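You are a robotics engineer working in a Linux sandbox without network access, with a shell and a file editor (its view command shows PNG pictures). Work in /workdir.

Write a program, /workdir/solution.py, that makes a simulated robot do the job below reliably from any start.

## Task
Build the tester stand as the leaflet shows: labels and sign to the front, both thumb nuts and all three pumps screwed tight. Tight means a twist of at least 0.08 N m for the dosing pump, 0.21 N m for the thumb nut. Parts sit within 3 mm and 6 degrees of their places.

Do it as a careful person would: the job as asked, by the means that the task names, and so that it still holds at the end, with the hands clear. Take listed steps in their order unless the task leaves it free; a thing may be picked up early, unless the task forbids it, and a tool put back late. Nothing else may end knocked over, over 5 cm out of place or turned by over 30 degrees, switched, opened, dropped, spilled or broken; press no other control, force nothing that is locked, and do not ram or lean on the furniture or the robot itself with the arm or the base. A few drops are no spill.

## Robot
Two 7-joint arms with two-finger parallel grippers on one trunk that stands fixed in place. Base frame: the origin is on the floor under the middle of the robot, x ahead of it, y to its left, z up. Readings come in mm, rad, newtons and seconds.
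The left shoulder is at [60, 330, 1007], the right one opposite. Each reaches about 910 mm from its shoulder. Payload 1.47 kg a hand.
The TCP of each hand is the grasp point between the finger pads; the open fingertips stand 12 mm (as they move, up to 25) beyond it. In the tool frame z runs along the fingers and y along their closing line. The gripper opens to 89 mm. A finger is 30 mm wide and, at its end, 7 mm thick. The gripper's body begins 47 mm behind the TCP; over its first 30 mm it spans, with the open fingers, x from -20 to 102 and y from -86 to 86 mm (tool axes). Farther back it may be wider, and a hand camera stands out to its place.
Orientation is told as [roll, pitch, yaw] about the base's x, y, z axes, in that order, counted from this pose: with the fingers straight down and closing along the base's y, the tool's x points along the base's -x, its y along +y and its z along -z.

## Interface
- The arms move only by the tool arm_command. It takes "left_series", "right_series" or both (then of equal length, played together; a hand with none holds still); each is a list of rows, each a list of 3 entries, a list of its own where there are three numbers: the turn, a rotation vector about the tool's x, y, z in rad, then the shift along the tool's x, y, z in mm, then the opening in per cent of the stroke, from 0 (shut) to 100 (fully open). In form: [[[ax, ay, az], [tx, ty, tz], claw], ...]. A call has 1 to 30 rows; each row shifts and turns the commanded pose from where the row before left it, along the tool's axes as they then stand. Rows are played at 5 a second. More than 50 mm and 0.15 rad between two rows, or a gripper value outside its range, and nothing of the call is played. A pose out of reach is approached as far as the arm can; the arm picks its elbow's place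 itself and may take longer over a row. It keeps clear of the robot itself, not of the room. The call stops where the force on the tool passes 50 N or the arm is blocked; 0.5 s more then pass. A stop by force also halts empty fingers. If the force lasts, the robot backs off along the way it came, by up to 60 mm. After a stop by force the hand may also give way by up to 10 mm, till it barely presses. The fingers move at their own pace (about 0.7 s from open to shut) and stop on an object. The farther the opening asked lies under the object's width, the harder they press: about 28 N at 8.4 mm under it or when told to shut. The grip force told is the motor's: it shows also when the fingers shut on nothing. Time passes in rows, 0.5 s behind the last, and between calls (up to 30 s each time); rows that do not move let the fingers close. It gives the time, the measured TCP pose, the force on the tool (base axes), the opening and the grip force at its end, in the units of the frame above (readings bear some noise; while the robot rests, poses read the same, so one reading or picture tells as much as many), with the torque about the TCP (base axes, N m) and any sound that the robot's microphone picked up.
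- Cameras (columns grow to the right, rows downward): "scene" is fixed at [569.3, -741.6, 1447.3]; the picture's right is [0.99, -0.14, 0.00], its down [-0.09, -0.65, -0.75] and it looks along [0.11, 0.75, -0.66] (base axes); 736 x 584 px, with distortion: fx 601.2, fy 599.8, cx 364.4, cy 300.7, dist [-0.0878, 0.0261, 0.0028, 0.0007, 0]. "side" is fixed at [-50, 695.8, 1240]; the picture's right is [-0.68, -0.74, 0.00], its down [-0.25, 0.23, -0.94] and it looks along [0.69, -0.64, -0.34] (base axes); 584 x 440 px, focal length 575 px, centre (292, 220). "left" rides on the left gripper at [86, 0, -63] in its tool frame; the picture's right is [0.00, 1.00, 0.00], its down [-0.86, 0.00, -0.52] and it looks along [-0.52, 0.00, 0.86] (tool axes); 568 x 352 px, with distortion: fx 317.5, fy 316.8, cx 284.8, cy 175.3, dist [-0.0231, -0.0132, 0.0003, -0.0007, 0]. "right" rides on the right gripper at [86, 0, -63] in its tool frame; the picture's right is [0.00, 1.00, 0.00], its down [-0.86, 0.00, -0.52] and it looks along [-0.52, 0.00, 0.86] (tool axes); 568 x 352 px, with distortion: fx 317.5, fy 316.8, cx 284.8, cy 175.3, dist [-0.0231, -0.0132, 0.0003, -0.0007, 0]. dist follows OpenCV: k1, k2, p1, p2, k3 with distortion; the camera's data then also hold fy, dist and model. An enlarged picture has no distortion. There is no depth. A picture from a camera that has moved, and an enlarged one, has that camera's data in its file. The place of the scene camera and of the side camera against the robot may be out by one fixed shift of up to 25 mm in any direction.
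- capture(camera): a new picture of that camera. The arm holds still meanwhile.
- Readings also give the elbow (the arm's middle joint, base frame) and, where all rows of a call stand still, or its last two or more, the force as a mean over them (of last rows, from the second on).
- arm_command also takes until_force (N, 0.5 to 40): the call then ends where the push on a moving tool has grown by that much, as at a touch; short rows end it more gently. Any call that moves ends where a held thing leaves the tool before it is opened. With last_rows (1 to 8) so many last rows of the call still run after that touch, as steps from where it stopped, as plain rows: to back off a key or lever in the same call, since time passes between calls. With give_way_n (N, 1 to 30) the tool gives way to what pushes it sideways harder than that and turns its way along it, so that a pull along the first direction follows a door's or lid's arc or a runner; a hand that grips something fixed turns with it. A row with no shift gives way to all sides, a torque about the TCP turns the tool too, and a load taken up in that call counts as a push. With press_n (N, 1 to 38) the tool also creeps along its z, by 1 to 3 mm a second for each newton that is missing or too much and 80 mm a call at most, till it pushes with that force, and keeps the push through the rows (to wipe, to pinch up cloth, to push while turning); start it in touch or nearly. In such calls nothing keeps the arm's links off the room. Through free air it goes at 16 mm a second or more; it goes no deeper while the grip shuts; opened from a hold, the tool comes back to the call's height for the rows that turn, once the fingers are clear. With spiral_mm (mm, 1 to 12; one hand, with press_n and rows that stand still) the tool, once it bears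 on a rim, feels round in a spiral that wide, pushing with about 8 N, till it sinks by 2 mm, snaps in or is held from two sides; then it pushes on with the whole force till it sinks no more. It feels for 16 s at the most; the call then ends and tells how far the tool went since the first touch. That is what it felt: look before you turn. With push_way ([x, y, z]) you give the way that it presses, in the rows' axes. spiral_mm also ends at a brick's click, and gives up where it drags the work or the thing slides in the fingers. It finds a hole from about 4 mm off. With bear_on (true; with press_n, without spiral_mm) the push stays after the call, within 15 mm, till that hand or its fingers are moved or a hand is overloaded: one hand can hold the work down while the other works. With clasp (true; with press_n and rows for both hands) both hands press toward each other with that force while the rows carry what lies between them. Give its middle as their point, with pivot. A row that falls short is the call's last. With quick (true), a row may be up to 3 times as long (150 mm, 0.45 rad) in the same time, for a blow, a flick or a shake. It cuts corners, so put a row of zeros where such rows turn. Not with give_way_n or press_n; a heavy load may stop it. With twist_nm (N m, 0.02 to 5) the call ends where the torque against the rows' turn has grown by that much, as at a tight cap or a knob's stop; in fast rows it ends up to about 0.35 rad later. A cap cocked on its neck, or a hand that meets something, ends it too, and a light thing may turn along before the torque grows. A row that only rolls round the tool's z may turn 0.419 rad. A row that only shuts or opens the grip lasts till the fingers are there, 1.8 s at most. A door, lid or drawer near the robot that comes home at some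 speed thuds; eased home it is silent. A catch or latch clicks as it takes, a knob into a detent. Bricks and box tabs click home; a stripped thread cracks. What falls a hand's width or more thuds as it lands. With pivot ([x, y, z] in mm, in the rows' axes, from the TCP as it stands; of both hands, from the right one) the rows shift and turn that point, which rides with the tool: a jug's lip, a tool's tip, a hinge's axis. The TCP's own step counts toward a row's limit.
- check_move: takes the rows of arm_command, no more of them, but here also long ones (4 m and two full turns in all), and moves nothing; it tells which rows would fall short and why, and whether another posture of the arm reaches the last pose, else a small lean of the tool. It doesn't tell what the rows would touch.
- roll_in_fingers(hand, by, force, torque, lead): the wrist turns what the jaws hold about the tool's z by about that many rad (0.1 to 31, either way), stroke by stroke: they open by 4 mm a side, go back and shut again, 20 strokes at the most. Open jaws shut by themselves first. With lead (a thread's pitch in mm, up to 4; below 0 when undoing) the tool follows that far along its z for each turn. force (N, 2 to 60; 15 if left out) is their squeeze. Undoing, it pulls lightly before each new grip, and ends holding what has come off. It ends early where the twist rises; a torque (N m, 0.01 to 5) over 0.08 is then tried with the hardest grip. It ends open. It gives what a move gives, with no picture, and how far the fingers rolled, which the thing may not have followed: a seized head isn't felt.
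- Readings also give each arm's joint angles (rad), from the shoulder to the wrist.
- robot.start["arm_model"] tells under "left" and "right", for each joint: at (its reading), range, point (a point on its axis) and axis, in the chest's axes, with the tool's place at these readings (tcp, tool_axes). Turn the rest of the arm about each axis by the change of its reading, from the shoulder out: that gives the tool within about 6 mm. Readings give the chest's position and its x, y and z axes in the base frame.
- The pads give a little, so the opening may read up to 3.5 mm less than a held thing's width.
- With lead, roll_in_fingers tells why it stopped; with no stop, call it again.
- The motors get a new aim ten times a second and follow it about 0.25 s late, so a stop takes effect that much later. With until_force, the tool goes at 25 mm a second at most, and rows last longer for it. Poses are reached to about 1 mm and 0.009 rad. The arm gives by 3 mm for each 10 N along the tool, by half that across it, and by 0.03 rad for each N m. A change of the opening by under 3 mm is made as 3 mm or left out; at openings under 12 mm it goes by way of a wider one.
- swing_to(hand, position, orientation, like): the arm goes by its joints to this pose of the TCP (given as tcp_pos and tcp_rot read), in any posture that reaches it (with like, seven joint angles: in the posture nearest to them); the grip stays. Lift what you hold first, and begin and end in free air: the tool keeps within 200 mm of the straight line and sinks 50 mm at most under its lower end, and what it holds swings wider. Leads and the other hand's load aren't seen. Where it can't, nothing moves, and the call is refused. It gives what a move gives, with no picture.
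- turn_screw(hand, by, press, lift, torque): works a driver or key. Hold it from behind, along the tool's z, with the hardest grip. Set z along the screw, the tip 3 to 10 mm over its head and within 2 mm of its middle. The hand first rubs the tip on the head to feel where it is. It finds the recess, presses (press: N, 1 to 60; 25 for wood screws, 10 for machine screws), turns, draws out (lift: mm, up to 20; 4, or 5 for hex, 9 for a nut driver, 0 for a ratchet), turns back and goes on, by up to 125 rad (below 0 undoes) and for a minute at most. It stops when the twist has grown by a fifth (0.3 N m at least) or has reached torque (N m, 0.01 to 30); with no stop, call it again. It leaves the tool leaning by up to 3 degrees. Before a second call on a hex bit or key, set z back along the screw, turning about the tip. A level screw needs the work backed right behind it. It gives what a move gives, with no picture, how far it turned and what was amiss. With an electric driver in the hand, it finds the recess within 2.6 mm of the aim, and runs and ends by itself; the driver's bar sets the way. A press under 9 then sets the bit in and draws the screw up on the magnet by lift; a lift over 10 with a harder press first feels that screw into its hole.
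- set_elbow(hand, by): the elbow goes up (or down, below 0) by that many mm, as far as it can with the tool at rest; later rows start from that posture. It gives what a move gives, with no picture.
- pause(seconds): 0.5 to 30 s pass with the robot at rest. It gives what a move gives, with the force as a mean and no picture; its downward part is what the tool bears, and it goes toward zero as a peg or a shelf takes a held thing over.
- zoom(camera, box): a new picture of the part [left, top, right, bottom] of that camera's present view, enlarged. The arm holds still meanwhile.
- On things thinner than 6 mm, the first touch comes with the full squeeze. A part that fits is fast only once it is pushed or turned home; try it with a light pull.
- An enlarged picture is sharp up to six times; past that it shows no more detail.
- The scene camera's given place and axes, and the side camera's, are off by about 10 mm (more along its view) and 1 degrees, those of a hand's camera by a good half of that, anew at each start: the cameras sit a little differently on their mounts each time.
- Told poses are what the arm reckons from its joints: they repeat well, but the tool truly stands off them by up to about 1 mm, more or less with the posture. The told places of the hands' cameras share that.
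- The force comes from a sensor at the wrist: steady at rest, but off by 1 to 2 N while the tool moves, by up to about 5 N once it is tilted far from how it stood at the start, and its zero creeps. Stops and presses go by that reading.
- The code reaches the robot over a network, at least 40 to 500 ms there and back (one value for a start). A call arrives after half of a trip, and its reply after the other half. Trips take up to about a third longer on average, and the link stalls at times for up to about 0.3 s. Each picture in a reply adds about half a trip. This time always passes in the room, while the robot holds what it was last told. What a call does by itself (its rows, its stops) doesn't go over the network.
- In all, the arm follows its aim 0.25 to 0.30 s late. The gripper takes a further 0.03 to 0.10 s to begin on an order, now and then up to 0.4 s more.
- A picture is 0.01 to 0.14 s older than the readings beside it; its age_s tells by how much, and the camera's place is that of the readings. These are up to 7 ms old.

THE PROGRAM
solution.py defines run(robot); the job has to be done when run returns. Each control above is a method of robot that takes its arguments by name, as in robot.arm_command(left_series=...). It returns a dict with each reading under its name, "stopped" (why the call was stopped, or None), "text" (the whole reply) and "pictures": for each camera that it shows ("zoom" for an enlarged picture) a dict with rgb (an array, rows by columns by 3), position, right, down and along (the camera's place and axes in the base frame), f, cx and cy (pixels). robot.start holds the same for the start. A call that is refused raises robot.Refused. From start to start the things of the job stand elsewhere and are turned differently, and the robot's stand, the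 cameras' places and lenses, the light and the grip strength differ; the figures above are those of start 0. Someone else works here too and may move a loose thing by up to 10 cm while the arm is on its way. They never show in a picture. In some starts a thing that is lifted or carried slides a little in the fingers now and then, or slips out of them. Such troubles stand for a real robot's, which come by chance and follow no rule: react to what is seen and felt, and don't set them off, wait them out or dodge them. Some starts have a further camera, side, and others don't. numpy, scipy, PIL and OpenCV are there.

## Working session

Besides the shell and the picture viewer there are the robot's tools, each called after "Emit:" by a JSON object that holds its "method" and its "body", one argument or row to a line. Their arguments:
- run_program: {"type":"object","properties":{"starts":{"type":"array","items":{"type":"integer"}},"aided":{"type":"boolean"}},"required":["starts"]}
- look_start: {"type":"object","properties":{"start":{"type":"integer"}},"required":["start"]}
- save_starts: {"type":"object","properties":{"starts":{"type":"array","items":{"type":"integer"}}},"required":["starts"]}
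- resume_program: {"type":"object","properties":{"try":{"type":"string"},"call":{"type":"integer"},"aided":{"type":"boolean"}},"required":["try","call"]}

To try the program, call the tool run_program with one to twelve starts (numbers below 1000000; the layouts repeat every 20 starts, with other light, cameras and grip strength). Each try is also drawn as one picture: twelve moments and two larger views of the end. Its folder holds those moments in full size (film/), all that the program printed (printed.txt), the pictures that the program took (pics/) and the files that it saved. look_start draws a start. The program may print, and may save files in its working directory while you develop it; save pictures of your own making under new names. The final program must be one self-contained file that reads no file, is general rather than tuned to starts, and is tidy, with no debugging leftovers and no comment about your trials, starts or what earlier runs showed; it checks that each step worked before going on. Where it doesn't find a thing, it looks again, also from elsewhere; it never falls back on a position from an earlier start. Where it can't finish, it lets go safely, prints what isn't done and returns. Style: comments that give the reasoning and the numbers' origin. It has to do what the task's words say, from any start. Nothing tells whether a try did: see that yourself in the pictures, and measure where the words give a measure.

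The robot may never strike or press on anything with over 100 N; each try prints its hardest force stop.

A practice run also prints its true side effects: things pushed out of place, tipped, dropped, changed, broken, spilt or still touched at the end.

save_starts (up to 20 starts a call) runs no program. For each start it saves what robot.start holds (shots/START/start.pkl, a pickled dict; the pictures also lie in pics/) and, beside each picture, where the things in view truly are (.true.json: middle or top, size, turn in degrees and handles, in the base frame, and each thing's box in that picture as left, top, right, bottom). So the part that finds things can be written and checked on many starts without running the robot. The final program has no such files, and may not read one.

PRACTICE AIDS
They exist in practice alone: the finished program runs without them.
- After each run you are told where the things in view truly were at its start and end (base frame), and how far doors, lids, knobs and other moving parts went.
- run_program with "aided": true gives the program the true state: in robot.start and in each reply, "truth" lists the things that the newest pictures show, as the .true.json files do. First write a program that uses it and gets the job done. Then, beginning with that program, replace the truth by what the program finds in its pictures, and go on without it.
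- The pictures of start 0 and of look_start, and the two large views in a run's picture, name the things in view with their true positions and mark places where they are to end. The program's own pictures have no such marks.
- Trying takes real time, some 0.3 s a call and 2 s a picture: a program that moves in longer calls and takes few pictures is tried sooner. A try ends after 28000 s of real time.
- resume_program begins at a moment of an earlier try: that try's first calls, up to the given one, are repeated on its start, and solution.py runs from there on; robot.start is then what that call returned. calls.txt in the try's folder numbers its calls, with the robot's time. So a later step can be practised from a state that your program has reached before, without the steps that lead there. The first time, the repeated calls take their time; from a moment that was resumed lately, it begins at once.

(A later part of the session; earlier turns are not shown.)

```bash
cd /workdir; cat src/e_find.py; cat dev/wrap.py; cat dev/res.py; cat dev/T; cat dev/x21.py
```

```text
# --------------------------------------------------------------------------------------------
# Finding parts in pictures
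# --------------------------------------------------------------------------------------------

CELL = 3.0                                                  # mm to a cell of the top view
TOP_VIEW = np.stack(np.meshgrid(np.arange(497, 870, CELL), np.arange(-630, 631, CELL), indexing="ij"), -1)
SURE = 0.5              # share of a part's expected edges that must be found for it to count as seen
PLAIN = 0.85            # above this share the edges alone are proof
FILLED = 0.55           # under it, this share of the part's surface has to show its colour too; gloss pales some


def at_height(xy, z):
    return np.concatenate([xy, np.full(xy.shape[:-1] + (1,), float(z))], -1)


def covered(shot, things):
    """Mask of the pixels that these things take up in a shot."""
    mask = np.zeros(shot.rgb.shape[:2], np.uint8)
    for thing in things:
        for solid in thing.solids:
            corners = (solid.lo + solid.hi) / 2 + (solid.hi - solid.lo + 2) / 2 * grid(*[(1, 1)] * 3)
            seen = shot.camera.inv(thing.place(shot)(corners))
            if seen[:, 2].min() > 5:
                cv2.fillConvexPoly(mask, cv2.convexHull(np.clip(shot.pixels(seen), -5e3, 5e3).astype(np.int32)), 1)
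    return mask > 0


def above_bench(shot, part, others, bench):
    """For each pixel, how far it lies above the bench in the part's tone. Where nothing is known to stand, most is bare."""
    tone = part.tone(cv2.GaussianBlur(shot.rgb, (0, 0), 1.0)).astype(np.float32)
    uv = shot.project(at_height(TOP_VIEW[4::4, ::4], bench))
    uv = uv[shot.within(uv)]
    bare = uv[sample(covered(shot, others + [fingers(shot)]).astype(np.uint8), uv) == 0]
    return tone - np.median(sample(tone, bare) if len(bare) > 20 else tone)


def likeness(shot, part, others, bench):
    """For each pixel, from 0 to 1, how much it has the part's colour."""
    above = above_bench(shot, part, others, bench)
    return np.clip(np.minimum(above - part.contrast[0], part.contrast[1] - above) / 0.15 + 0.5, 0, 1)


def slide(view, mask):
    return cv2.filter2D(view, -1, mask, borderType=cv2.BORDER_CONSTANT)


def candidates(shots, part, stances, others, bench):
    """Poses at which the part's colour fills its cross-sections and ends round them, the best first.

    A stance is a pose that gives the height and the axes. The pictures are laid out as top views at
    three heights within the part, and its cross-sections at these heights are slid over them.
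    """
    layers = []
    for shot in shots:
        free = ~covered(shot, [fingers(shot)] + [o for o in others if o.tone is part.tone])
        layers.append(np.dstack([likeness(shot, part, others, bench) * free, free]).astype(np.float32))
    own, body, found = Thing(part.name, [s for s in part.solids if s.own]), part.body, []
    for stance in stances:
        radius = np.linalg.norm((body @ stance.R.T)[:, :2], axis=1).max()
        heights = np.quantile((body @ stance.R.T)[:, 2], [0.2, 0.5, 0.8])
        views = np.zeros((3,) + TOP_VIEW.shape, np.float32)
        for view, height in zip(views, heights):
            for shot, layer in zip(shots, layers):
                uv = shot.project(at_height(TOP_VIEW, stance.p[2] + height))
                view += sample(layer, uv) * shot.within(uv)[..., None]
        cells = grid((radius + 10, CELL), (radius + 10, CELL))
        side = math.isqrt(len(cells))
        own.pose = Pose(R=stance.R)
        gaps = np.array([own.distance(at_height(cells, height)).reshape(side, side) for height in heights])
        masks = np.dstack(list(gaps < 1) + [np.abs(gaps.min(0) - 7) < 3]).astype(np.float32)
        best, best_yaw = np.zeros(TOP_VIEW.shape[:2]), np.zeros(TOP_VIEW.shape[:2])
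        for yaw in yaws_to_try(part, stance)[0]:
            turned = cv2.warpAffine(masks, cv2.getRotationMatrix2D((side // 2, side // 2), yaw, 1), (side, side))
            *cores, halo = cv2.split(turned)
            inside = sum(slide(view, core) for view, core in zip(views, cores))
            around = slide(views.mean(0), halo)
            score = inside[..., 0] / np.maximum(inside[..., 1], 0.7 * np.sum(cores))
            score -= 0.6 * around[..., 0] / np.maximum(around[..., 1], 0.3 * halo.sum())
            best_yaw[score > best], best = yaw, np.maximum(best, score)
        for _ in range(4):
            cell = np.unravel_index(best.argmax(), best.shape)
            if best[cell] > 0.2:
                found.append((best[cell], Pose(vec(*TOP_VIEW[cell], stance.p[2]), rz(best_yaw[cell]) @ stance.R)))
            best[np.linalg.norm(TOP_VIEW - TOP_VIEW[cell], axis=-1) < 25] = 0
    return sorted(found, key=lambda f: -f[0])


def yaws_to_try(part, stance):
    """Yaws for the search by colour, and further turns from the best of those for the search by edges."""
    period = part.period if stance.tilt < 45 else 360
    length = np.abs(stance.R @ (part.hi - part.lo))[:2].max()
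    if length > 80:
        return np.arange(-period / 2, period / 2, 5.0), np.linspace(-5, 5, 7)
    return [0.0], np.arange(-period / 2, period / 2, period / 20) if period else [0.0]


def surface(solids, spacing):
    """Points all over the faces of solids, about `spacing` apart."""
    out = []
    for solid in solids:
        axes = [np.linspace(a, b, math.ceil((b - a) / spacing) + 1) for a, b in zip(solid.lo, solid.hi)]
        points = np.stack(np.meshgrid(*axes), -1).reshape(-1, 3)
        points = points[Box(*zip(solid.lo, solid.hi)).distance(points) > -1e-6]
        if isinstance(solid, Rod):
            way = (points - solid.mid)[:, :2]
            points[:, :2] = solid.mid[:2] + unit(way) * np.abs(way).max(1, keepdims=True)
        out.append(points)
    return np.concatenate(out)


def refine(shots, part, others, spread=(3, 3, 0, 0, 0, 4), reaches=(3, 2, 2)):
    """Fit the part's pose to its edges, from where it is thought to be. Gives the share of edges found."""
    return agreement(fit([(s, part) for s in shots], [Free(part, "pose", spread)], others, reaches))


def home_in(shots, part, pose, turns, others, span=7.5):
    """Search the edges within `span` mm of a pose and at these turns from it, then fit."""
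    poses = [Pose(pose.p, rz(yaw) @ pose.R) for yaw in turns]
    search(shots, part, poses, grid((span, 1.5), (span, 1.5), (0, 1)), others)
    return refine(shots, part, others)


def find(shots, part, others, bench):
    """The pose of a part that stands as it was laid out, or None if it isn't seen."""
    best, best_pose = 0.0, None
    for fill, pose in candidates(shots, part, [Pose((0, 0, bench + part.fixture))], others, bench):
        if fill + 1 < best:
            break
        share = home_in(shots, part, pose, yaws_to_try(part, pose)[1], others)
        if share > SURE and overlap(part, others) < 0.2 and fill + share > best:
            best, best_pose = fill + share, part.pose
    return best_pose


def overlap(part, others):
    """The share of a part's surface that would lie inside other parts."""
    body = part.place()(part.body)
    return sum((other.distance(body) < -3).mean() for other in others if isinstance(other, Part) and other is not part)


def silhouette(shot, part, others, bench):
    """Mask of what has the part's colour, with labels, holes and glare spots filled in."""
    alike = [other for other in others if other.tone is part.tone and other is not part]
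    mask = likeness(shot, part, others, bench) + part.glare(shot.rgb) > 0.5
    mask = (mask & ~covered(shot, alike + [fingers(shot)])).astype(np.uint8)
    return cv2.drawContours(mask, cv2.findContours(mask, cv2.RETR_EXTERNAL, cv2.CHAIN_APPROX_SIMPLE)[0], -1, 1, cv2.FILLED)


def filling(shots, part, others, bench):
    """The share of the part, as far as it is in view, that has its colour."""
    values = [np.zeros(3)]
    for shot in shots:
        body = part.place(shot)(part.body)
        uv = shot.project(body)
        seen = shot.within(uv) & ~hidden(shot, body, [other for other in others if other is not part] + [fingers(shot)])
        mask = cv2.dilate(silhouette(shot, part, others, bench), np.ones((5, 5)))       # its border counts as inside
        values.append(sample(mask.astype(np.float32), uv[seen]))
    return float(np.concatenate(values).mean())


def recognised(shots, part, others, bench, share):
    """Whether a part is where a fit that found this share of its edges has put it. Edges may fit clutter by chance."""
    return share > PLAIN or (share > SURE and filling(shots, part, others, bench) > FILLED)


def straying(shot, part, middle, others, bench):
    """For each pixel, how far (mm, 15 at most) it lies outside the part's colour; 2 at most where that may be hidden."""
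    mask, distance = silhouette(shot, part, others, bench), np.linalg.norm(middle - shot.camera.p)
    outside = np.minimum(cv2.distanceTransform(1 - mask, cv2.DIST_L2, 3) * distance / shot.focal[0], 15)
    uv = np.stack(np.meshgrid(np.arange(2, shot.size[0], 4), np.arange(2, shot.size[1], 4)), -1)
    behind = hidden(shot, shot.camera.p + (distance - 25) * shot.rays(uv).reshape(-1, 3), others + [fingers(shot)])
    behind = cv2.resize(behind.reshape(uv.shape[:2]).astype(np.uint8), mask.shape[::-1])
    return np.where(behind, np.minimum(outside, 2), outside).astype(np.float32)


def tumble(shots, maps, part, middle, stance, bench, count):
    """Poses near a point that keep the part within its colour, the best first: level in a stance, or (None) anyhow.

    Many poses start in random attitudes; each tries ever smaller random steps and keeps those that are better.
    """
    chance, each, tries = np.random.default_rng(1), np.arange(count), 10
    points = chance.permutation(part.body)[:120] - part.middle
    radius, free = np.linalg.norm(points, axis=1).max(), vec(1, 1, 1) if stance is None else EZ
    places = middle + chance.normal(size=(count, 3)) * 0.2 * radius
    axes = turn(chance.normal(size=(count, 3)) * 9 * free) @ (stance or Pose()).R
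    for size in np.geomspace(0.3 * radius, 0.4, 36):
        steps = chance.normal(size=(count, tries, 6)) * size * (np.arange(tries) > 0)[:, None]
        places = places[:, None] + 0.5 * steps[..., :3]
        axes = turn(steps[..., 3:].reshape(-1, 3) * free / radius).reshape(count, tries, 3, 3) @ axes[:, None]
        cloud = places[:, :, None] + points @ axes.swapaxes(-1, -2)
        costs = np.maximum(bench - cloud[..., 2], 0) + sum(sample(m, shot.project(cloud)) for shot, m in zip(shots, maps))
        best = costs.mean(-1).argmin(1)
        places, axes, costs = places[each, best], axes[each, best], costs.mean(-1)[each, best]
    return [Pose(places[k] - axes[k] @ part.middle, axes[k]) for k in np.argsort(costs)]


def ground(points, others, bench):
    """The height of what is under each point. A point that is deep in a thing is taken to be beside it."""
    heights = np.full(len(points), bench)
    for other in others:
        local = other.place().inv(points)
        for solid in other.bulk if other.place().R[2, 2] > 0.95 else []:
            above = local[:, 2] - solid.hi[2]
            over = (solid.distance(at_height(local[:, :2], solid.hi[2] - 1)) < 0) & (above > -14)
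            heights[over] = np.maximum(heights, points[:, 2] - above)[over]
    return heights


def settled(part, others, bench):
    """The pose in which a part would come to rest from where it is, without sliding.

    Its centre sinks as far as it can while no point goes under what is below it: for small tilts, a linear program.
    A tilt has to gain 2 mm to a radian, so that round things don't roll for nothing.
    """
    pose, body = part.pose, surface(part.solids, 3.4)       # closer than the base's walls are thick
    for limit in (0.3, 0.2, 0.1, 0.03):
        points, centre = pose(body), pose(part.body.mean(0))
        (x, y, _), gaps = (points - centre).T, points[:, 2] - ground(points, others, bench)
        near = gaps < gaps.min() + 2 * limit * np.hypot(x, y).max()
        rise, *tilts = linprog([1, 2, 2, 2, 2], -np.stack([x * 0 + 1, y, -x, -y, x], 1)[near], gaps[near],
                               bounds=[(None, None)] + [(0, limit)] * 4).x
        tip = turn(vec(tilts[0] - tilts[2], tilts[1] - tilts[3], 0))
        pose = Pose(centre + tip @ (pose.p - centre) + rise * EZ, tip @ pose.R)
    return pose


def find_fallen(shots, part, rough, others, bench):
    """The pose of a part that lies anyhow near a rough one, or None if it isn't seen there."""
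    middle, best, best_pose = rough(part.middle), 0.0, None
    maps = [straying(shot, part, middle, others, bench) for shot in shots]
    level = [tumble(shots, maps, part, middle, stance, bench, 16)[0] for stance in part.stances]
    askew = []
    for pose in tumble(shots, maps, part, middle, None, bench, 64):
        if len(askew) < 3 and all(pose.R[:, 2] @ other.R[:, 2] < 0.94 for other in askew):
            askew.append(pose)
    for pose, free in [(pose, False) for pose in level] + [(pose, True) for pose in level + askew + [rough]]:
        # A block looks the same from both faces, and is taken to lie the right way up.
        part.pose = pose @ Pose(2 * part.middle, ry(180)) if part.period == 180 and pose.R[2, 2] < 0 else pose
        for resting in (False, True) if free else (True,):
            if resting:
                for reaches in ((8, 5), (3, 2, 2)):
                    part.pose = settled(part, others, bench)
                    share = refine(shots, part, others, (5, 5, 0.3, 0.3, 0.3, 10), reaches)
            else:
                share = refine(shots, part, others, (5, 5, 8, 10, 10, 10), (8, 5, 3, 2, 2))
            if not recognised(shots, part, others, bench, share) or overlap(part, others) > 0.2:
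                continue
            # More freedom always fits a little better, and a pose is less likely the farther it is from rest.
            unrest = np.linalg.norm(settled(part, others, bench)(part.body) - part.pose(part.body), axis=1).mean()
            merit = share + filling(shots, part, others, bench) - overlap(part, others) - min(unrest, 6) / 30 - 0.05 * (not resting)
            note("cand", part.name, resting, "share %.2f unrest %.1f merit %.2f" % (share, unrest, merit), part.pose, np.round(part.pose.R[:, 2], 1))
            if merit > best:
                best, best_pose = merit, part.pose
    if best_pose is not None and not part.period:       # a round part's turn isn't seen: level its y, where it is gripped
        x, y, z = best_pose.R[:, 2]
        return Pose(best_pose.p, rz(math.degrees(math.atan2(y, x))) @ ry(math.degrees(math.acos(np.clip(z, -1, 1)))))
    return best_pose


def find_fingers(hand, shots):
    """Shift the camera's mount, which may be 15 mm off its told place, till the fingers fit the pictures."""
    seen = fingers(shots[0])
    search(shots, seen, [Pose()], grid((15, 1.5), (12, 1.5), (20, 2)), [])
    hand.mount = hand.mount.shifted(-seen.pose.p)
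    fit([(s, fingers(s)) for s in shots], [Free(hand, "mount", (9, 9, 9, 0, 0, 0))], [], (3, 2, 2))


def calibrate(hand, shots, base, others):
    """Fit the camera's mount and the base's pose to views of the base from several sides, and to the fingers."""
    rough, outlines = base.pose, []
    for shot in shots:
        # Each view is matched on its own first: a mount that is off by a degree moves the base by 5 mm,
        # which is more than the distance between its many parallel edges.
        home_in([shot], base, rough, np.linspace(-3, 3, 7), others, span=12)
        free = Free(base, "pose", (4, 4, 6, 1, 1, 2))
        views = fit([(shot, base), (shot, fingers(shot))], [free], others, (3, 2, 2))
        outlines += views if agreement(views) > SURE else []
    base.pose = rough
    frees = [Free(hand, "mount", (5, 5, 5, 1, 1, 1)), Free(base, "pose", (9, 9, 9, 0, 0, 3))]
    if outlines:
        solve(outlines, frees, (30, 15, 8, 4, 2))
    pairs = [(shot, thing) for shot in shots for thing in (base, fingers(shot))]
    frees += [Free(shot, "tool", (0.5, 0.5, 0.5, 0.1, 0.1, 0.1)) for shot in shots]     # the arm's error in each posture
    return agreement([o for o in fit(pairs, frees, others, (2, 1.5, 1.5)) if o.thing is base])


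def face_label(shots, bottle, others, bench):
    """Turn a bottle's model by quarter turns till its label is on the side that lacks the bottle's colour.

    In the bottle's tone a label lies below the bench and a bare side 0.3 or more above it, but both
    grow pale when seen at a slant. Gives False if the pictures show neither the label nor three bare sides.
    """
    mid, half = (bottle.label.lo + bottle.label.hi) / 2, (bottle.label.hi - bottle.label.lo) / 2
    patch, sides = mid + 0.7 * half * grid((0, 1), (1, 0.25), (1, 0.25)), [bottle.pose @ Pose(R=rz(90 * k)) for k in range(4)]
    tones, squarest = np.full(4, np.nan), np.full(4, 0.25)
    for shot in shots:
        above, around = above_bench(shot, bottle, others, bench), [o for o in others if o is not bottle] + [fingers(shot)]
        for k, side in enumerate(sides):
            facing, uv = unit(shot.camera.p - side(mid)) @ -side.R[:, 0], shot.project(side(patch))
            seen = shot.within(uv) & ~hidden(shot, side(patch), around)
            if facing > squarest[k] and seen.mean() > 0.4:
                tones[k], squarest[k] = np.median(sample(above, uv[seen])), facing
    choices = np.flatnonzero(tones < 0.05 if (tones < 0.05).any() else ~(tones > 0.25))
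    if len(choices) == 1:
        bottle.pose = sides[choices[0]]
    return len(choices) == 1


# ---- dev wrapper ----
import pickle, time, traceback, os
np.set_printoptions(precision=2, suppress=True, linewidth=220)
_LOG, _TR, _JOB, _N = [], [], [], [0]
def note(*a):
    _TR.append('   # ' + ' '.join(str(x) for x in a))
def _state(job):
    who = lambda h: None if h is None else h.name
    return dict(parts=[(None if p.pose is None else (p.pose.p, p.pose.R), who(p.holder), p.lost, getattr(getattr(p, 'label', None), 'drawn', None)) for p in [job.base] + job.parts],
                fix=[(f.pose.p, f.pose.R) for f in job.fixtures], bench=job.bench,
                hands=[(h.pose.p, h.pose.R, h.width, h.opening, h.mount.p, h.mount.R, h in job.parked) for h in job.hands], offs=[h.offset for h in job.hands])
class _Spy:
    def __init__(s, r): s._r = r; s.start = r.start
    def __getattr__(s, name):
        f = getattr(s._r, name)
        if name == 'Refused': return f
        def call(**k):
            r = f(**k); _N[0] += 1
            hn = k.get('hand') or k.get('camera') or ('left' if 'left_series' in k else 'right')
            if hn not in ('left', 'right'): hn = 'left'
            rows = k.get(hn + '_series')
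            line = '%d t=%.1f %s %s' % (_N[0], r.get('clock', 0), name[:4], hn[0])
            if name == 'capture':
                line += ' shot %d' % len(_LOG)
                _LOG.append((_N[0], hn, _state(_JOB[0]), dict(r["pictures"][hn], rgb=cv2.imencode('.png', r["pictures"][hn]['rgb'])[1]), r.get("truth")))
            elif hn + '_tcp_pos' in r:
                P = Pose(r[hn + '_tcp_pos'], Rotation.from_euler('xyz', r[hn + '_tcp_rot']).as_matrix() @ DOWN)
                line += ' n=%d %s %s F%s M%s w=%.1f' % (len(rows or []), {a: b for a, b in k.items() if a in ('until_force', 'press_n', 'twist_nm', 'spiral_mm')} or '', P,
                    np.array(r[hn + '_wrist_force']), np.array(r[hn + '_moment']), r[hn + '_width'])
                line += ' q[%s]' % ' '.join('%.1f' % q for q in r[hn + '_joint angles'])
                if r['stopped']: line += ' STOP ' + r['stopped'][:110]
                line += ''.join(' | ' + l[:160] for l in r['text'].split('\n') if any(w in l for w in ('sound', 'out of reach', 'spiral', 'heard')))
            _TR.append(line)
            return r
        return call
def _traced(owner, name):
    f = owner[name] if isinstance(owner, dict) else getattr(owner, name)
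    def g(*a, **k):
        t = time.process_time(); r = f(*a, **k)
        p = [x for x in a if isinstance(x, Part)]
        note(name, *[(x.name, x.pose) for x in p], r if not isinstance(r, float) else round(r, 2), 'cpu %.1f' % (time.process_time() - t), a[0].base.pose if name == 'align' else '')
        return r
    owner.__setitem__(name, g) if isinstance(owner, dict) else setattr(owner, name, g)
for _n in ('refine', 'calibrate', 'face_label'): _traced(globals(), _n)
for _n in ('sight', 'align', 'arc'): _traced(Job, _n)
_init = Job.__init__
def _init2(self, robot):
    _init(self, robot); _JOB.append(self)
Job.__init__ = _init2
_persist = Job.persist
def _persist2(self, part, *a):
    note('==== STEP', part.name, 'call', _N[0]); _CK.append((_N[0], _state(self))); return _persist(self, part, *a)
Job.persist = _persist2
_CK, _LK = [], []
_locate0 = Scene.locate
def _locate1(self, part):
    note('==== LOCATE', len(_LK), part.name, 'call', _N[0], 'shot', len(_LOG)); _LK.append((_N[0], _state(self))); _locate0(self, part)
    note('found', part.name, part.pose, np.round(part.pose.R[:, 2], 1))
Scene.locate = _locate1
_print = print
def print(*a):
    note('PRINT', *a); _print('[%d]' % _N[0], ' '.join(map(str, a))[:110])
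_run = run
def run(robot):
    t = time.time()
    try:
        _run(_Spy(robot))
    except Trouble as tr:
        note(traceback.format_exc()); _print("GAVE UP", tr)
    except Exception:
        note(traceback.format_exc()); _print(traceback.format_exc()[-500:])
    finally:
        _CK.append((_N[0], _state(_JOB[0])))
        _print('calls', _N[0], 'shots', len(_LOG), 'wall %.0f' % (time.time() - t))
        open('trace.txt', 'w').write('\n'.join(_TR)); pickle.dump(([], _CK), open('log.pkl', 'wb')); pickle.dump(_LK, open('loc.pkl', 'wb'))
        for k in range(0, len(_LOG), 50): pickle.dump(_LOG[k:k + 50], open('log%02d.pkl' % (k // 50), 'wb'))
# usage: res.py RUN CHECKPOINT experiment.py   -> builds solution.py for resume_program, prints the call number
import sys,pickle,base64,subprocess,re
run,ck,exp=sys.argv[1],sys.argv[2],sys.argv[3]
CK=pickle.load(open(f'/workdir/runs/{run}/loc.pkl','rb')) if ck[0]=='L' else pickle.load(open(f'/workdir/runs/{run}/log.pkl','rb'))[1]
ck=int(ck.lstrip('L'))
n,st=CK[ck]
s0=pickle.load(open('/workdir/shots/0/start.pkl','rb'))
start={k:v for k,v in s0.items() if k.endswith(('tcp_pos','tcp_rot','wrist_force','moment','width','elbow','angles')) or k=='chest position'}
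start['pictures']={h:{k:[float(x) for x in s0['pictures'][h][k]] for k in('position','right','down','along')} for h in('left','right')}
src=open('/workdir/dev/com3.py').read(); ss=src[src.index('def setstate'):src.index('_C={}')]
import numpy as np
def plain(x):
    if isinstance(x,np.ndarray): return x.tolist()
    if isinstance(x,dict): return {k:plain(v) for k,v in x.items()}
    if isinstance(x,(list,tuple)): return [plain(v) for v in x]
    if isinstance(x,np.generic): return x.item()
    return x
open('/tmp/res_extra.py','w').write(f'''
_ST={plain(st)!r}
_ST['offs']=[np.array(o) for o in _ST.get('offs',[[0.,0,0]]*2)]
_START={plain(start)!r}
{ss}
def _run(spy):
    spy.start=_START
    job=Job(spy); setstate(job,_ST)
    r=spy.pause(seconds=0.5)
    for h in job.hands: h.read(r)
    experiment(job)
'''+open(exp).read())
subprocess.run(['/workdir/dev/b.sh','/tmp/res_extra.py']); print('resume',run,'call',n, [c[0] for c in CK])
#!/bin/bash
# T RUN FROM TO : compact trace between calls
awk -v a=$2 -v b=$3 '/^[0-9]+ /{n=$1} n>=a && n<=b' /workdir/runs/$1/trace.txt | grep -v "# arc\|# align None" | sed 's/ q\[[^]]*\]//; s/ t=[0-9.]*//; s/arm_ //; s/ cpu [0-9.]*//; s/stopped in row/row/; s/the force on the tool changed by as much as was asked.*/touch/' | { [ -n "$4" ] && cat || sed 's/ M\[[^]]*\]//'; } | cut -c1-190

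import random
_V = dict(A=(4., (0,0,0,0,1,2,4,6,9,13,19)), B=(4., (0,0,-10,-20,-20,-20,-10,0)), F=(4., (0,0,0,0)+tuple(range(2,36,2))), G=(8., (0,0,0,0,1,2,4,6,9,13,19)))
_NOW = ['A']
_twist0 = Hand.twist
def _twist(self, degrees, pace, lead=(), **o):
    if lead:
        o['press_n'], lead = _V[_NOW[0]]
    return _twist0(self, degrees, pace, lead, **o)
Hand.twist = _twist
_arc0 = Job.arc
def _arc(self, *a):
    lo, hi = _arc0(self, *a); return lo, min(hi, 150)
Job.arc = _arc
def _run(robot):
    job = Job(robot); job.survey(); steps = list(job.steps())
    random.seed(repr(job.base.pose) + repr(job.hands[0].mount.p))
    k = random.randrange(3); y = sorted(POCKETS.values())[k]
    job.persist(*[s for s in steps[1:4] if s[2][0].p[1] == y][0])
    pump, _, seats = steps[7 + k]
    def put(pump, seats):
        seat = job.insert(pump, seats, 6.0); job.let_go(pump, job.base, seat.up(6.0))
    job.persist(pump, put, seats)
    order = random.sample('ABFG', 4) + random.sample('ABFG', 4); out = []
    last = []
    nz = job.nozzle
    def nozzle(p):
        last.append(nz(p)); return last[-1]
    job.nozzle = nozzle
    try:
        for v in order:
            _NOW[0] = v
            job.face_front(pump, seats[0]); a = last[-1]
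            job.screw(pump, seats[0]); b = job.nozzle(pump)
            out.append('%s %.0f/%.0f' % (v, a, b - a)); note('RESULT', v, k, round(a, 1), round(b - a, 1))
            if len(out) < 8: job.unscrew(pump, seats[0])
    finally:
        _print('y', y, '; '.join(out))
```

```bash
cd /workdir; dev/T 059_start4 95 215 m | cut -c1-200
```

```text
95 r n=18 {'press_n': 4.0, 'twist_nm': 0.11} (707.6, -2.0, 875.9; yaw 41.8, tilt 3.5) F[-0.3  0.9  2.9] M[-0.03  0.04  0.03] w=30.8
   # stroke dosing pump (9.8, -1.6, 109.3; yaw -145.7, tilt 6.7) 507 False
96 r n=1  (707.9, -2.4, 872.9; yaw 41.8, tilt 3.4) F[-0.5  0.5  0. ] M[-0.08 -0.08  0.01] w=43.6
97 r n=4  (707.0, -1.9, 922.5; yaw 41.8, tilt 5.0) F[-0.5  0.3 -0.1] M[-0.06 -0.09  0.  ] w=43.6
98 r n=26  (706.9, -2.6, 945.5; yaw -138.1, tilt 6.4) F[-0.4  0.5 -0.2] M[-0.08 -0.05  0.  ] w=43.6
99 capt r shot 20
100 r n=2  (707.1, -1.7, 920.9; yaw -138.1, tilt 5.1) F[-0.1  0.4  0.1] M[-0.06 -0.03  0.02] w=43.6
101 r n=13 {'until_force': 4.0} (708.0, -2.9, 875.3; yaw -138.1, tilt 3.7) F[-0.2  0.2 -0.1] M[-0.04 -0.04  0.01] w=43.6
102 r n=1  (708.0, -2.9, 875.3; yaw -138.1, tilt 3.7) F[-0.3  0.4 -0.1] M[-0.07 -0.04  0.01] w=30.8
103 r n=18 {'press_n': 4.0, 'twist_nm': 0.11} (708.3, -2.0, 874.3; yaw 41.8, tilt 3.4) F[0.  0.  2.7] M[-0.15  0.    0.03] w=30.8
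   # stroke dosing pump (11.8, -0.5, 107.8; yaw 34.1, tilt 7.1) 687 False
104 r n=1  (708.1, -2.1, 871.2; yaw 41.8, tilt 3.3) F[-0.3  0.6 -0.1] M[-0.09 -0.04  0.01] w=43.6
105 r n=4  (707.2, -2.4, 921.5; yaw 41.7, tilt 5.1) F[-0.4  0.5 -0.2] M[-0.09 -0.07  0.01] w=43.6
106 r n=25  (706.2, -2.6, 945.8; yaw -138.5, tilt 6.7) F[-0.3  0.5 -0.1] M[-0.07 -0.05  0.01] w=43.6
107 capt r shot 21
108 r n=2  (706.8, -2.0, 920.2; yaw -138.6, tilt 5.1) F[-0.2  0.3 -0.1] M[-0.06 -0.02  0.01] w=43.6
109 r n=13 {'until_force': 4.0} (708.3, -1.7, 875.6; yaw -138.1, tilt 3.2) F[-0.1  0.5  0.1] M[-0.09 -0.01  0.01] w=43.6
110 r n=1  (708.3, -1.8, 875.7; yaw -138.1, tilt 3.2) F[0.1 0.4 0.2] M[-0.07  0.    0.01] w=30.8
111 r n=18 {'press_n': 4.0, 'twist_nm': 0.11} (708.2, -1.9, 875.5; yaw -159.5, tilt 3.5) F[-0.3  1.2  0.5] M[-0.1  -0.08 -0.14] w=30.8 STOP row 4 (right hand): the torque grew by the amount 
112 r n=2  (708.4, -1.8, 875.5; yaw -161.4, tilt 3.6) F[-0.1  1.   0.1] M[-0.09 -0.04  0.04] w=30.8
113 r n=2  (708.2, -1.6, 875.6; yaw -163.7, tilt 3.4) F[-0.9  0.6  0. ] M[-0.08 -0.01  0.16] w=30.8
114 r n=2  (708.0, -2.0, 875.5; yaw -165.8, tilt 3.6) F[-0.6  0.1  0.2] M[-0.17 -0.04  0.17] w=30.8
   # stroke dosing pump (10.0, -0.1, 107.2; yaw 6.4, tilt 1.2) 715 True
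115 r n=1  (708.0, -2.0, 875.5; yaw -166.3, tilt 3.6) F[-0.3  0.2  0.1] M[-0.04 -0.05  0.02] w=43.6
116 r n=5  (707.0, -2.5, 945.7; yaw -166.3, tilt 6.4) F[-0.1  0.6 -0.1] M[-0.1  -0.02  0.  ] w=43.6
   # TIGHT dosing pump turned 715 yaw 6
117 r n=24  (584.2, -1.2, 950.3; yaw -0.1, tilt 24.2) F[-0.4  0.2 -0.1] M[-0.03 -0.05  0.01] w=88.8
118 capt r shot 22
   # refine ('dosing pump', (10.4, 0.1, 106.8; yaw 6.4, tilt 0.1)) 0.75 
   # check dosing pump False 0.4 -0.1 (0.4, 0.0, -0.2; yaw -0.0, tilt 0.1)
119 r n=30  (671.6, -29.7, 963.1; yaw 140.9, tilt 14.5) F[-0.2  0.7  0.2] M[-0.11 -0.03  0.  ] w=88.8
120 r n=10  (698.5, -38.6, 966.2; yaw 75.1, tilt 14.0) F[-0.2  0.4  0. ] M[-0.09 -0.02 -0.01] w=88.8
121 capt r shot 23
   # refine ('dosing pump', (10.5, 0.3, 107.0; yaw 0.4, tilt 0.0)) 0.83 
   # nozzle 0.4 0.83
   # RESULT G 1 1.0 -0.7
122 r n=17  (707.8, -0.1, 945.5; yaw -171.8, tilt 6.8) F[0.1 0.4 0.1] M[-0.06  0.03  0.  ] w=43.2
123 capt r shot 24
124 r n=2  (706.8, -2.4, 921.2; yaw -171.9, tilt 5.2) F[-0.3  0.6 -0.1] M[-0.1  -0.05  0.  ] w=43.2
125 r n=13 {'until_force': 4.0} (707.6, -0.5, 876.0; yaw -171.8, tilt 3.5) F[-0.3  0.6  0.1] M[-0.09 -0.03  0.  ] w=43.2
126 r n=1  (707.7, -0.3, 876.4; yaw -171.8, tilt 3.3) F[-0.2  0.5  0.7] M[-0.03 -0.02  0.01] w=30.8
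127 r n=17 {'press_n': 2.0} (707.6, -1.0, 878.0; yaw -3.1, tilt 3.3) F[0.1 0.7 2.4] M[-0.14  0.04  0.01] w=30.4
128 r n=1  (707.5, -1.1, 876.7; yaw -3.1, tilt 3.3) F[-0.4  0.6  0.2] M[-0.09 -0.04  0.01] w=42.8
129 r n=4  (706.8, -2.8, 927.6; yaw -3.2, tilt 5.3) F[-0.3  0.6  0. ] M[-0.1  -0.05  0.01] w=42.8
130 r n=25  (706.6, -1.2, 946.9; yaw 176.9, tilt 6.3) F[-0.1  0.6  0.1] M[-0.09 -0.02 -0.01] w=42.8
131 capt r shot 25
132 r n=2  (706.4, -1.5, 920.5; yaw 176.9, tilt 5.4) F[-0.3  0.3 -0.2] M[-0.06 -0.03  0.  ] w=42.8
133 r n=13 {'until_force': 4.0} (708.6, -1.3, 876.0; yaw 176.9, tilt 3.2) F[-0.5  0.6  0.2] M[-0.09 -0.07  0.  ] w=42.8
134 r n=1  (708.5, -1.3, 876.1; yaw 176.9, tilt 3.2) F[-0.1  0.9  0.2] M[-0.14 -0.03  0.  ] w=30.4
135 r n=18 {'press_n': 2.0} (708.2, -2.1, 877.2; yaw -3.3, tilt 3.3) F[-0.6  0.1  0.5] M[-0.16  0.03  0.01] w=30.4
136 r n=1  (708.6, -1.0, 877.5; yaw -3.3, tilt 3.3) F[-0.6  0.5  0.3] M[-0.08 -0.08 -0.01] w=42.4
137 r n=4  (707.3, -3.4, 927.7; yaw -2.9, tilt 5.6) F[-0.3  0.4  0.6] M[-0.06 -0.04 -0.01] w=42.4
138 r n=26  (706.6, -1.6, 944.6; yaw 176.5, tilt 6.6) F[-0.5  0.6  0.3] M[-0.08 -0.06  0.01] w=42.4
139 capt r shot 26
140 r n=2  (706.9, -1.1, 921.5; yaw 177.1, tilt 5.6) F[-0.1  0.5  0.2] M[-0.09 -0.02  0.  ] w=42.4
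141 r n=13 {'until_force': 4.0} (708.1, -1.0, 875.8; yaw 176.5, tilt 2.9) F[-0.3  0.4  0.3] M[-0.09 -0.05  0.  ] w=42.4
142 r n=1  (707.9, -1.1, 875.4; yaw 176.5, tilt 2.9) F[-0.3  0.6  0.3] M[-0.12 -0.05  0.01] w=30.4
143 r n=18 {'press_n': 2.0} (706.5, -1.5, 877.7; yaw -2.9, tilt 2.8) F[-0.6  0.2  2.9] M[-0.22  0.06  0.02] w=30.4
144 r n=1  (708.0, -0.9, 876.7; yaw -2.8, tilt 2.9) F[-0.1  0.5  0.1] M[-0.09 -0.01  0.01] w=42.4
145 r n=4  (706.6, -2.7, 927.4; yaw -2.6, tilt 5.6) F[-0.1  0.4  0.3] M[-0.08  0.    0.  ] w=42.4
146 r n=25  (706.1, -2.1, 945.6; yaw 177.5, tilt 6.9) F[-0.3  0.3 -0.1] M[-0.06 -0.04 -0.01] w=42.4
147 capt r shot 27
148 r n=2  (706.6, -1.7, 921.1; yaw 177.5, tilt 5.1) F[-0.1  0.9  0.2] M[-0.14 -0.02 -0.01] w=42.4
149 r n=13 {'until_force': 4.0} (708.4, -1.2, 876.6; yaw 178.0, tilt 3.6) F[-0.3  0.5  0. ] M[-0.07 -0.04  0.01] w=42.4
150 r n=1  (708.4, -1.1, 876.4; yaw 178.0, tilt 3.3) F[-0.4  0.6  0. ] M[-0.06 -0.02  0.02] w=30.4
151 r n=18 {'press_n': 2.0} (707.3, -1.8, 878.6; yaw -3.3, tilt 3.1) F[-0.7 -0.4  1. ] M[-0.18  0.11  0.03] w=30.4
152 r n=1  (708.5, -1.3, 878.4; yaw -3.2, tilt 3.5) F[-0.4  0.3  0.3] M[-0.06 -0.06  0.01] w=43.6
153 r n=4  (706.9, -3.2, 928.2; yaw -3.2, tilt 5.5) F[-0.2  0.6  0.2] M[-0.1  -0.02  0.01] w=43.6
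154 r n=26  (707.0, -1.9, 945.8; yaw 176.8, tilt 6.6) F[-0.1  0.6  0.1] M[-0.1  -0.01  0.  ] w=43.6
155 capt r shot 28
156 r n=2  (707.0, -1.8, 920.4; yaw 176.2, tilt 5.2) F[-0.2  0.5  0.2] M[-0.07 -0.03  0.01] w=43.6
157 r n=13 {'until_force': 4.0} (707.6, -1.0, 876.9; yaw 176.7, tilt 3.4) F[-0.7  0.6 -0.1] M[-0.1  -0.11  0.01] w=43.6
158 r n=1  (707.6, -1.0, 877.1; yaw 176.7, tilt 3.5) F[-0.3  0.8  0.5] M[-0.13 -0.09  0.01] w=30.4
159 r n=8 {'press_n': 2.0} (707.3, -1.3, 878.1; yaw -111.6, tilt 3.4) F[1.  0.  2.6] M[-0.06  0.02  0.  ] w=30.4
160 r n=1  (707.3, -1.2, 877.0; yaw -111.6, tilt 3.3) F[-0.2  0.8  0. ] M[-0.12 -0.02  0.01] w=42.4
161 r n=4  (704.8, -0.5, 926.6; yaw -111.7, tilt 5.1) F[-0.1  0.5  0.2] M[-0.08 -0.02  0.01] w=42.4
162 r n=25  (697.8, -39.0, 972.7; yaw 74.9, tilt 14.2) F[-0.1  0.6  0. ] M[-0.09 -0.01 -0.01] w=88.8
163 capt r shot 29
   # refine ('dosing pump', (10.1, 0.4, 113.0; yaw 68.6, tilt 0.0)) 0.87 
   # nozzle 68.6 0.87
164 r n=26  (707.8, -0.1, 945.8; yaw -103.7, tilt 6.7) F[-0.1  0.3  0.3] M[-0.05  0.    0.  ] w=42.8
165 capt r shot 30
166 r n=2  (707.0, -2.0, 921.2; yaw -104.2, tilt 5.4) F[-0.3  0.5  0.4] M[-0.08 -0.05  0.  ] w=42.8
167 r n=13 {'until_force': 4.0} (708.8, -1.4, 875.3; yaw -103.6, tilt 3.2) F[-0.1  0.4  0.2] M[-0.06 -0.01  0.01] w=42.8
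168 r n=1  (708.8, -1.3, 875.3; yaw -103.6, tilt 3.2) F[0.1 0.4 0.3] M[-0.05  0.01  0.01] w=30.8
169 r n=2 {'until_force': 6.0} (707.6, -2.1, 879.8; yaw -103.6, tilt 3.3) F[0.  0.3 1.1] M[-0.06 -0.03  0.02] w=30.8
170 r n=8  (707.1, -1.6, 878.8; yaw -170.5, tilt 3.8) F[-0.1  0.5 -0.1] M[-0.08  0.    0.01] w=30.8
171 r n=2 {'until_force': 4.0} (709.2, -2.5, 875.4; yaw -170.5, tilt 3.5) F[-0.4 -0.1 -1.6] M[-0.17 -0.03  0.02] w=30.4
172 r n=1  (709.3, -1.4, 876.5; yaw -170.5, tilt 3.5) F[-0.1  0.2  0.2] M[-0.03 -0.01  0.  ] w=43.2
173 r n=5  (708.5, -3.3, 945.7; yaw -170.4, tilt 6.8) F[-0.1  0.5  0.1] M[-0.09 -0.01  0.01] w=43.2
174 r n=17  (697.7, -38.0, 972.6; yaw 74.6, tilt 14.0) F[-0.2  0.4  0.1] M[-0.09 -0.02  0.  ] w=88.8
175 capt r shot 31
   # refine ('dosing pump', (10.8, -0.2, 113.0; yaw -5.8, tilt 0.0)) 0.88 
   # nozzle -5.8 0.88
176 r n=16  (708.4, -0.9, 946.1; yaw -177.6, tilt 7.0) F[-0.1  0.8  0.1] M[-0.14 -0.02 -0.01] w=42.8
177 capt r shot 32
178 r n=2  (707.0, -1.7, 920.5; yaw -178.4, tilt 5.2) F[-0.2  0.3  0.3] M[-0.06 -0.02  0.01] w=42.8
179 r n=13 {'until_force': 4.0} (707.9, -1.9, 876.8; yaw -177.9, tilt 3.7) F[0.  0.4 0.3] M[-0.08  0.    0.01] w=42.8
180 r n=1  (707.9, -1.8, 876.7; yaw -177.9, tilt 3.7) F[-0.1  0.7  0.4] M[-0.12 -0.02  0.01] w=30.8
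181 r n=2 {'until_force': 6.0} (707.6, -2.0, 879.9; yaw -177.9, tilt 3.7) F[-0.1  0.7 -1.4] M[-0.11 -0.01  0.  ] w=30.8
182 r n=2  (707.9, -2.0, 879.7; yaw -171.3, tilt 3.1) F[-1.2  1.5 -1.7] M[-0.1   0.09 -0.27] w=30.4
183 r n=2 {'until_force': 4.0} (707.7, -2.0, 878.8; yaw -171.3, tilt 3.4) F[-0.6  1.4  2.1] M[-0.12  0.05 -0.26] w=30.4
184 r n=1  (707.8, -2.0, 877.6; yaw -170.6, tilt 3.4) F[-0.3  0.5  0.1] M[-0.08 -0.03  0.01] w=43.6
185 r n=5  (706.8, -3.1, 947.8; yaw -170.6, tilt 6.6) F[-0.2  0.7  0.1] M[-0.11 -0.03  0.01] w=43.6
186 r n=17  (698.0, -38.2, 971.9; yaw 74.8, tilt 14.1) F[-0.2  0.8  0.1] M[-0.14 -0.02  0.  ] w=88.4
187 capt r shot 33
   # refine ('dosing pump', (10.3, 0.5, 113.0; yaw -3.4, tilt 0.0)) 0.92 
   # nozzle -3.4 0.92
188 r n=16  (708.6, -0.9, 946.0; yaw -175.6, tilt 7.1) F[-0.1  0.7 -0.1] M[-0.11 -0.02  0.  ] w=42.8
189 capt r shot 34
190 r n=2  (706.4, -1.8, 921.2; yaw -175.8, tilt 4.9) F[0.4 0.4 0.4] M[-0.07  0.06  0.  ] w=42.8
191 r n=13 {'until_force': 4.0} (708.3, -1.5, 875.5; yaw -175.3, tilt 3.5) F[-0.2  0.4  0.4] M[-0.05 -0.03  0.  ] w=42.8
192 r n=1  (708.2, -1.4, 875.6; yaw -175.3, tilt 3.5) F[-0.2  0.7  0.5] M[-0.08 -0.03  0.  ] w=30.4
193 r n=2 {'until_force': 6.0} (708.1, -1.4, 878.7; yaw -175.3, tilt 3.5) F[-0.1  0.3 -1.5] M[-0.07  0.    0.  ] w=30.4
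194 r n=2  (707.4, -1.7, 879.0; yaw -171.4, tilt 3.6) F[-1.1  0.5 -1.7] M[-0.11  0.09 -0.29] w=30.4
195 r n=2 {'until_force': 4.0} (708.1, -1.3, 877.4; yaw -171.3, tilt 3.5) F[-1.   0.1  1.6] M[-0.14  0.03 -0.24] w=30.4
196 r n=1  (708.2, -1.5, 876.0; yaw -170.7, tilt 3.6) F[-0.3  0.5  0.1] M[-0.07 -0.03  0.  ] w=43.6
197 r n=5  (707.8, -3.2, 945.9; yaw -170.7, tilt 6.4) F[0.1 0.6 0. ] M[-0.11  0.03  0.01] w=43.6
198 r n=17  (697.5, -38.1, 972.6; yaw 75.1, tilt 13.9) F[ 0.   0.2 -0.2] M[-0.06 -0.01  0.  ] w=88.8
199 capt r shot 35
   # refine ('dosing pump', (10.6, -0.3, 113.0; yaw -4.7, tilt 0.0)) 0.89 
   # nozzle -4.7 0.89
200 r n=16  (707.8, -0.3, 946.9; yaw -176.8, tilt 7.1) F[0.  0.3 0.4] M[-0.07  0.    0.  ] w=43.2
201 capt r shot 36
202 r n=2  (707.4, -2.0, 921.0; yaw -177.0, tilt 5.4) F[-0.2  0.3  0.3] M[-0.05 -0.01 -0.01] w=43.2
203 r n=13 {'until_force': 4.0} (707.2, -1.9, 876.4; yaw -177.1, tilt 3.5) F[0.  0.6 0.3] M[-0.1   0.01  0.01] w=43.2
204 r n=1  (707.4, -1.7, 876.8; yaw -177.1, tilt 3.1) F[0.  0.7 0.7] M[-0.08 -0.03  0.01] w=30.8
205 r n=2 {'until_force': 6.0} (706.9, -1.6, 879.0; yaw -177.1, tilt 3.4) F[-0.4  0.7 -1.5] M[-0.06  0.   -0.01] w=30.8
206 r n=2  (707.3, -2.0, 880.5; yaw -171.4, tilt 3.0) F[-0.4  0.8 -0.4] M[-0.1  -0.01 -0.19] w=30.4
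207 r n=2 {'until_force': 4.0} (706.7, -2.1, 877.1; yaw -171.3, tilt 3.7) F[0.2 0.8 1.7] M[-0.15  0.05 -0.22] w=30.4
208 r n=1  (706.9, -2.3, 876.1; yaw -171.3, tilt 3.6) F[-0.3  0.4 -0.1] M[-0.07 -0.05  0.01] w=43.6
209 r n=5  (706.4, -3.7, 947.1; yaw -171.1, tilt 6.2) F[0.  0.4 0.4] M[-0.06  0.    0.01] w=43.6
210 r n=2  (706.6, -2.7, 945.4; yaw -171.1, tilt 6.4) F[0.1 0.4 0.2] M[-0.08  0.01  0.01] w=43.6
211 capt r shot 37
212 r n=2  (707.4, -1.7, 921.2; yaw -171.2, tilt 5.4) F[0.1 0.7 0.4] M[-0.11  0.02 -0.01] w=43.6
213 r n=13 {'until_force': 4.0} (707.8, -1.0, 875.6; yaw -171.2, tilt 3.6) F[0.  0.6 0.2] M[-0.11  0.01  0.01] w=43.6
214 r n=1  (707.8, -0.8, 875.5; yaw -171.3, tilt 3.3) F[-0.3  0.8  0.3] M[-0.07  0.02  0.01] w=30.4
215 r n=3 {'press_n': 4.0} (707.7, -0.8, 875.5; yaw -171.3, tilt 3.3) F[-0.4  0.5  3.6] M[-0.11  0.06  0.01] w=30.4
```

```bash
cd /workdir; ls runs | tr '\n' ' '; cat /tmp/late.py; for r in runs/053_* runs/051_* runs/050_* runs/049_*; do [ -f $r/trace.txt ] && { echo -n "$r: "; grep -E "# nozzle|TIGHT dosing|==== STEP dosing" $r/trace.txt | sed 's/.*==== STEP dosing.*/|/; s/.*# nozzle \([-0-9.]*\) .*/\1/; s/.*TIGHT dosing pump turned \([0-9]*\).*/T\1/' | tr '\n' ' '; echo; }; done
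```

```text
002_start1 003_start1 004_start1 005_start1 007_start0 008_start0 009_start1 009_start2 009_start3 009_start4 010_start0 011_start0 012_start0 013_start0 014_start0 015_start0 016_start0 017_start0 018_start0 019_start0 020_start20 020_start21 020_start22 020_start23 020_start24 020_start25 020_start26 020_start27 020_start28 020_start29 021_start25 022_start21 022_start26 022_start30 022_start31 022_start32 022_start33 022_start34 022_start35 022_start36 022_start37 022_start38 022_start39 023_start0 024_start0 025_start0 026_start0 026_start41 026_start42 026_start44 027_start44 028_start44 029_start41 029_start44 030_start44 031_start44 032_start42 032_start44 032_start45 032_start46 033_start47 033_start48 033_start49 033_start50 033_start51 033_start52 033_start53 033_start54 033_start55 033_start56 033_start57 033_start58 034_start49 035_start49 036_start49 037_start49 038_start49 039_start49 040_start56 041_start54 042_start54 043_start60 043_start61 043_start62 043_start63 043_start64 043_start65 043_start66 043_start67 043_start68 043_start69 043_start70 043_start71 044_start72 044_start73 044_start74 044_start75 044_start76 044_start77 044_start78 044_start79 044_start80 044_start81 044_start82 044_start83 045_start83 046_start72 046_start74 046_start77 046_start81 047_start72 048_start72 049_start60 049_start61 049_start62 049_start63 049_start64 049_start65 049_start66 049_start69 050_start100 050_start101 050_start102 050_start103 050_start104 050_start105 050_start107 050_start108 051_start110 051_start111 051_start112 051_start113 051_start114 051_start115 051_start116 051_start117 051_start118 051_start119 052_start120 052_start121 052_start122 052_start123 052_start124 052_start125 052_start126 052_start127 052_start128 052_start129 052_start130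 052_start131 053_start122 053_start126 053_start127 053_start130 054_start130 055_start130 056_start130 057_start130 058_start130 059_start0 059_start1 059_start2 059_start25 059_start26 059_start27 059_start28 059_start29 059_start3 059_start4 import re,sys,glob,collections
res=collections.defaultdict(list)
for f in sorted(glob.glob('/workdir/runs/0[345]*/trace.txt')):
    L=open(f).read().split('\n'); last=None; aw=False
    for l in L:
        if '# nozzle' in l:
            try: y=float(l.split()[2])
            except: continue
            if aw and last is not None: res[f.split('/')[3][:3]].append(round(y-last)); aw=False
            last=y
        if 'TIGHT' in l and 'pump' in l: aw=True
for k,v in res.items(): print(k,len(v),sorted(v))
runs/053_start122: | -1.3 T721 -3.2 | -3.4 0.9 T717 -0.5 | -1.4 T722 -2.9 
runs/053_start126: | -0.2 T726 -3.2 | -0.0 T718 -1.8 | -0.6 T724 -2.0 
runs/053_start127: | -0.1 T734 -16.8 43.9 2.3 T723 0.9 | -4.2 1.2 T715 -0.5 | -4.5 0.6 T738 -15.0 46.2 1.3 T723 -1.0 
runs/053_start130: | 0.5 T723 -1.5 | -0.8 T730 -16.6 46.2 -6.8 0.8 T734 -16.1 37.9 -1.0 T714 -2.5 | 0.2 T726 -2.6 
runs/051_start110: 
runs/051_start111: 
runs/051_start112: 
runs/051_start113: 
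runs/051_start114: 
runs/051_start115: 
runs/051_start116: 
runs/051_start117: 
runs/051_start118: 
runs/051_start119: 
runs/050_start100: 
runs/050_start101: 
runs/050_start102: | 
runs/050_start103: 
runs/050_start104: 
runs/050_start105: | 0.0 T721 -2.3 | 
runs/050_start107: 
runs/050_start108: 
runs/049_start60: 
runs/049_start61: 
runs/049_start62: 
runs/049_start63: 
runs/049_start64: 
runs/049_start65: 
runs/049_start66: 
runs/049_start69: 
```

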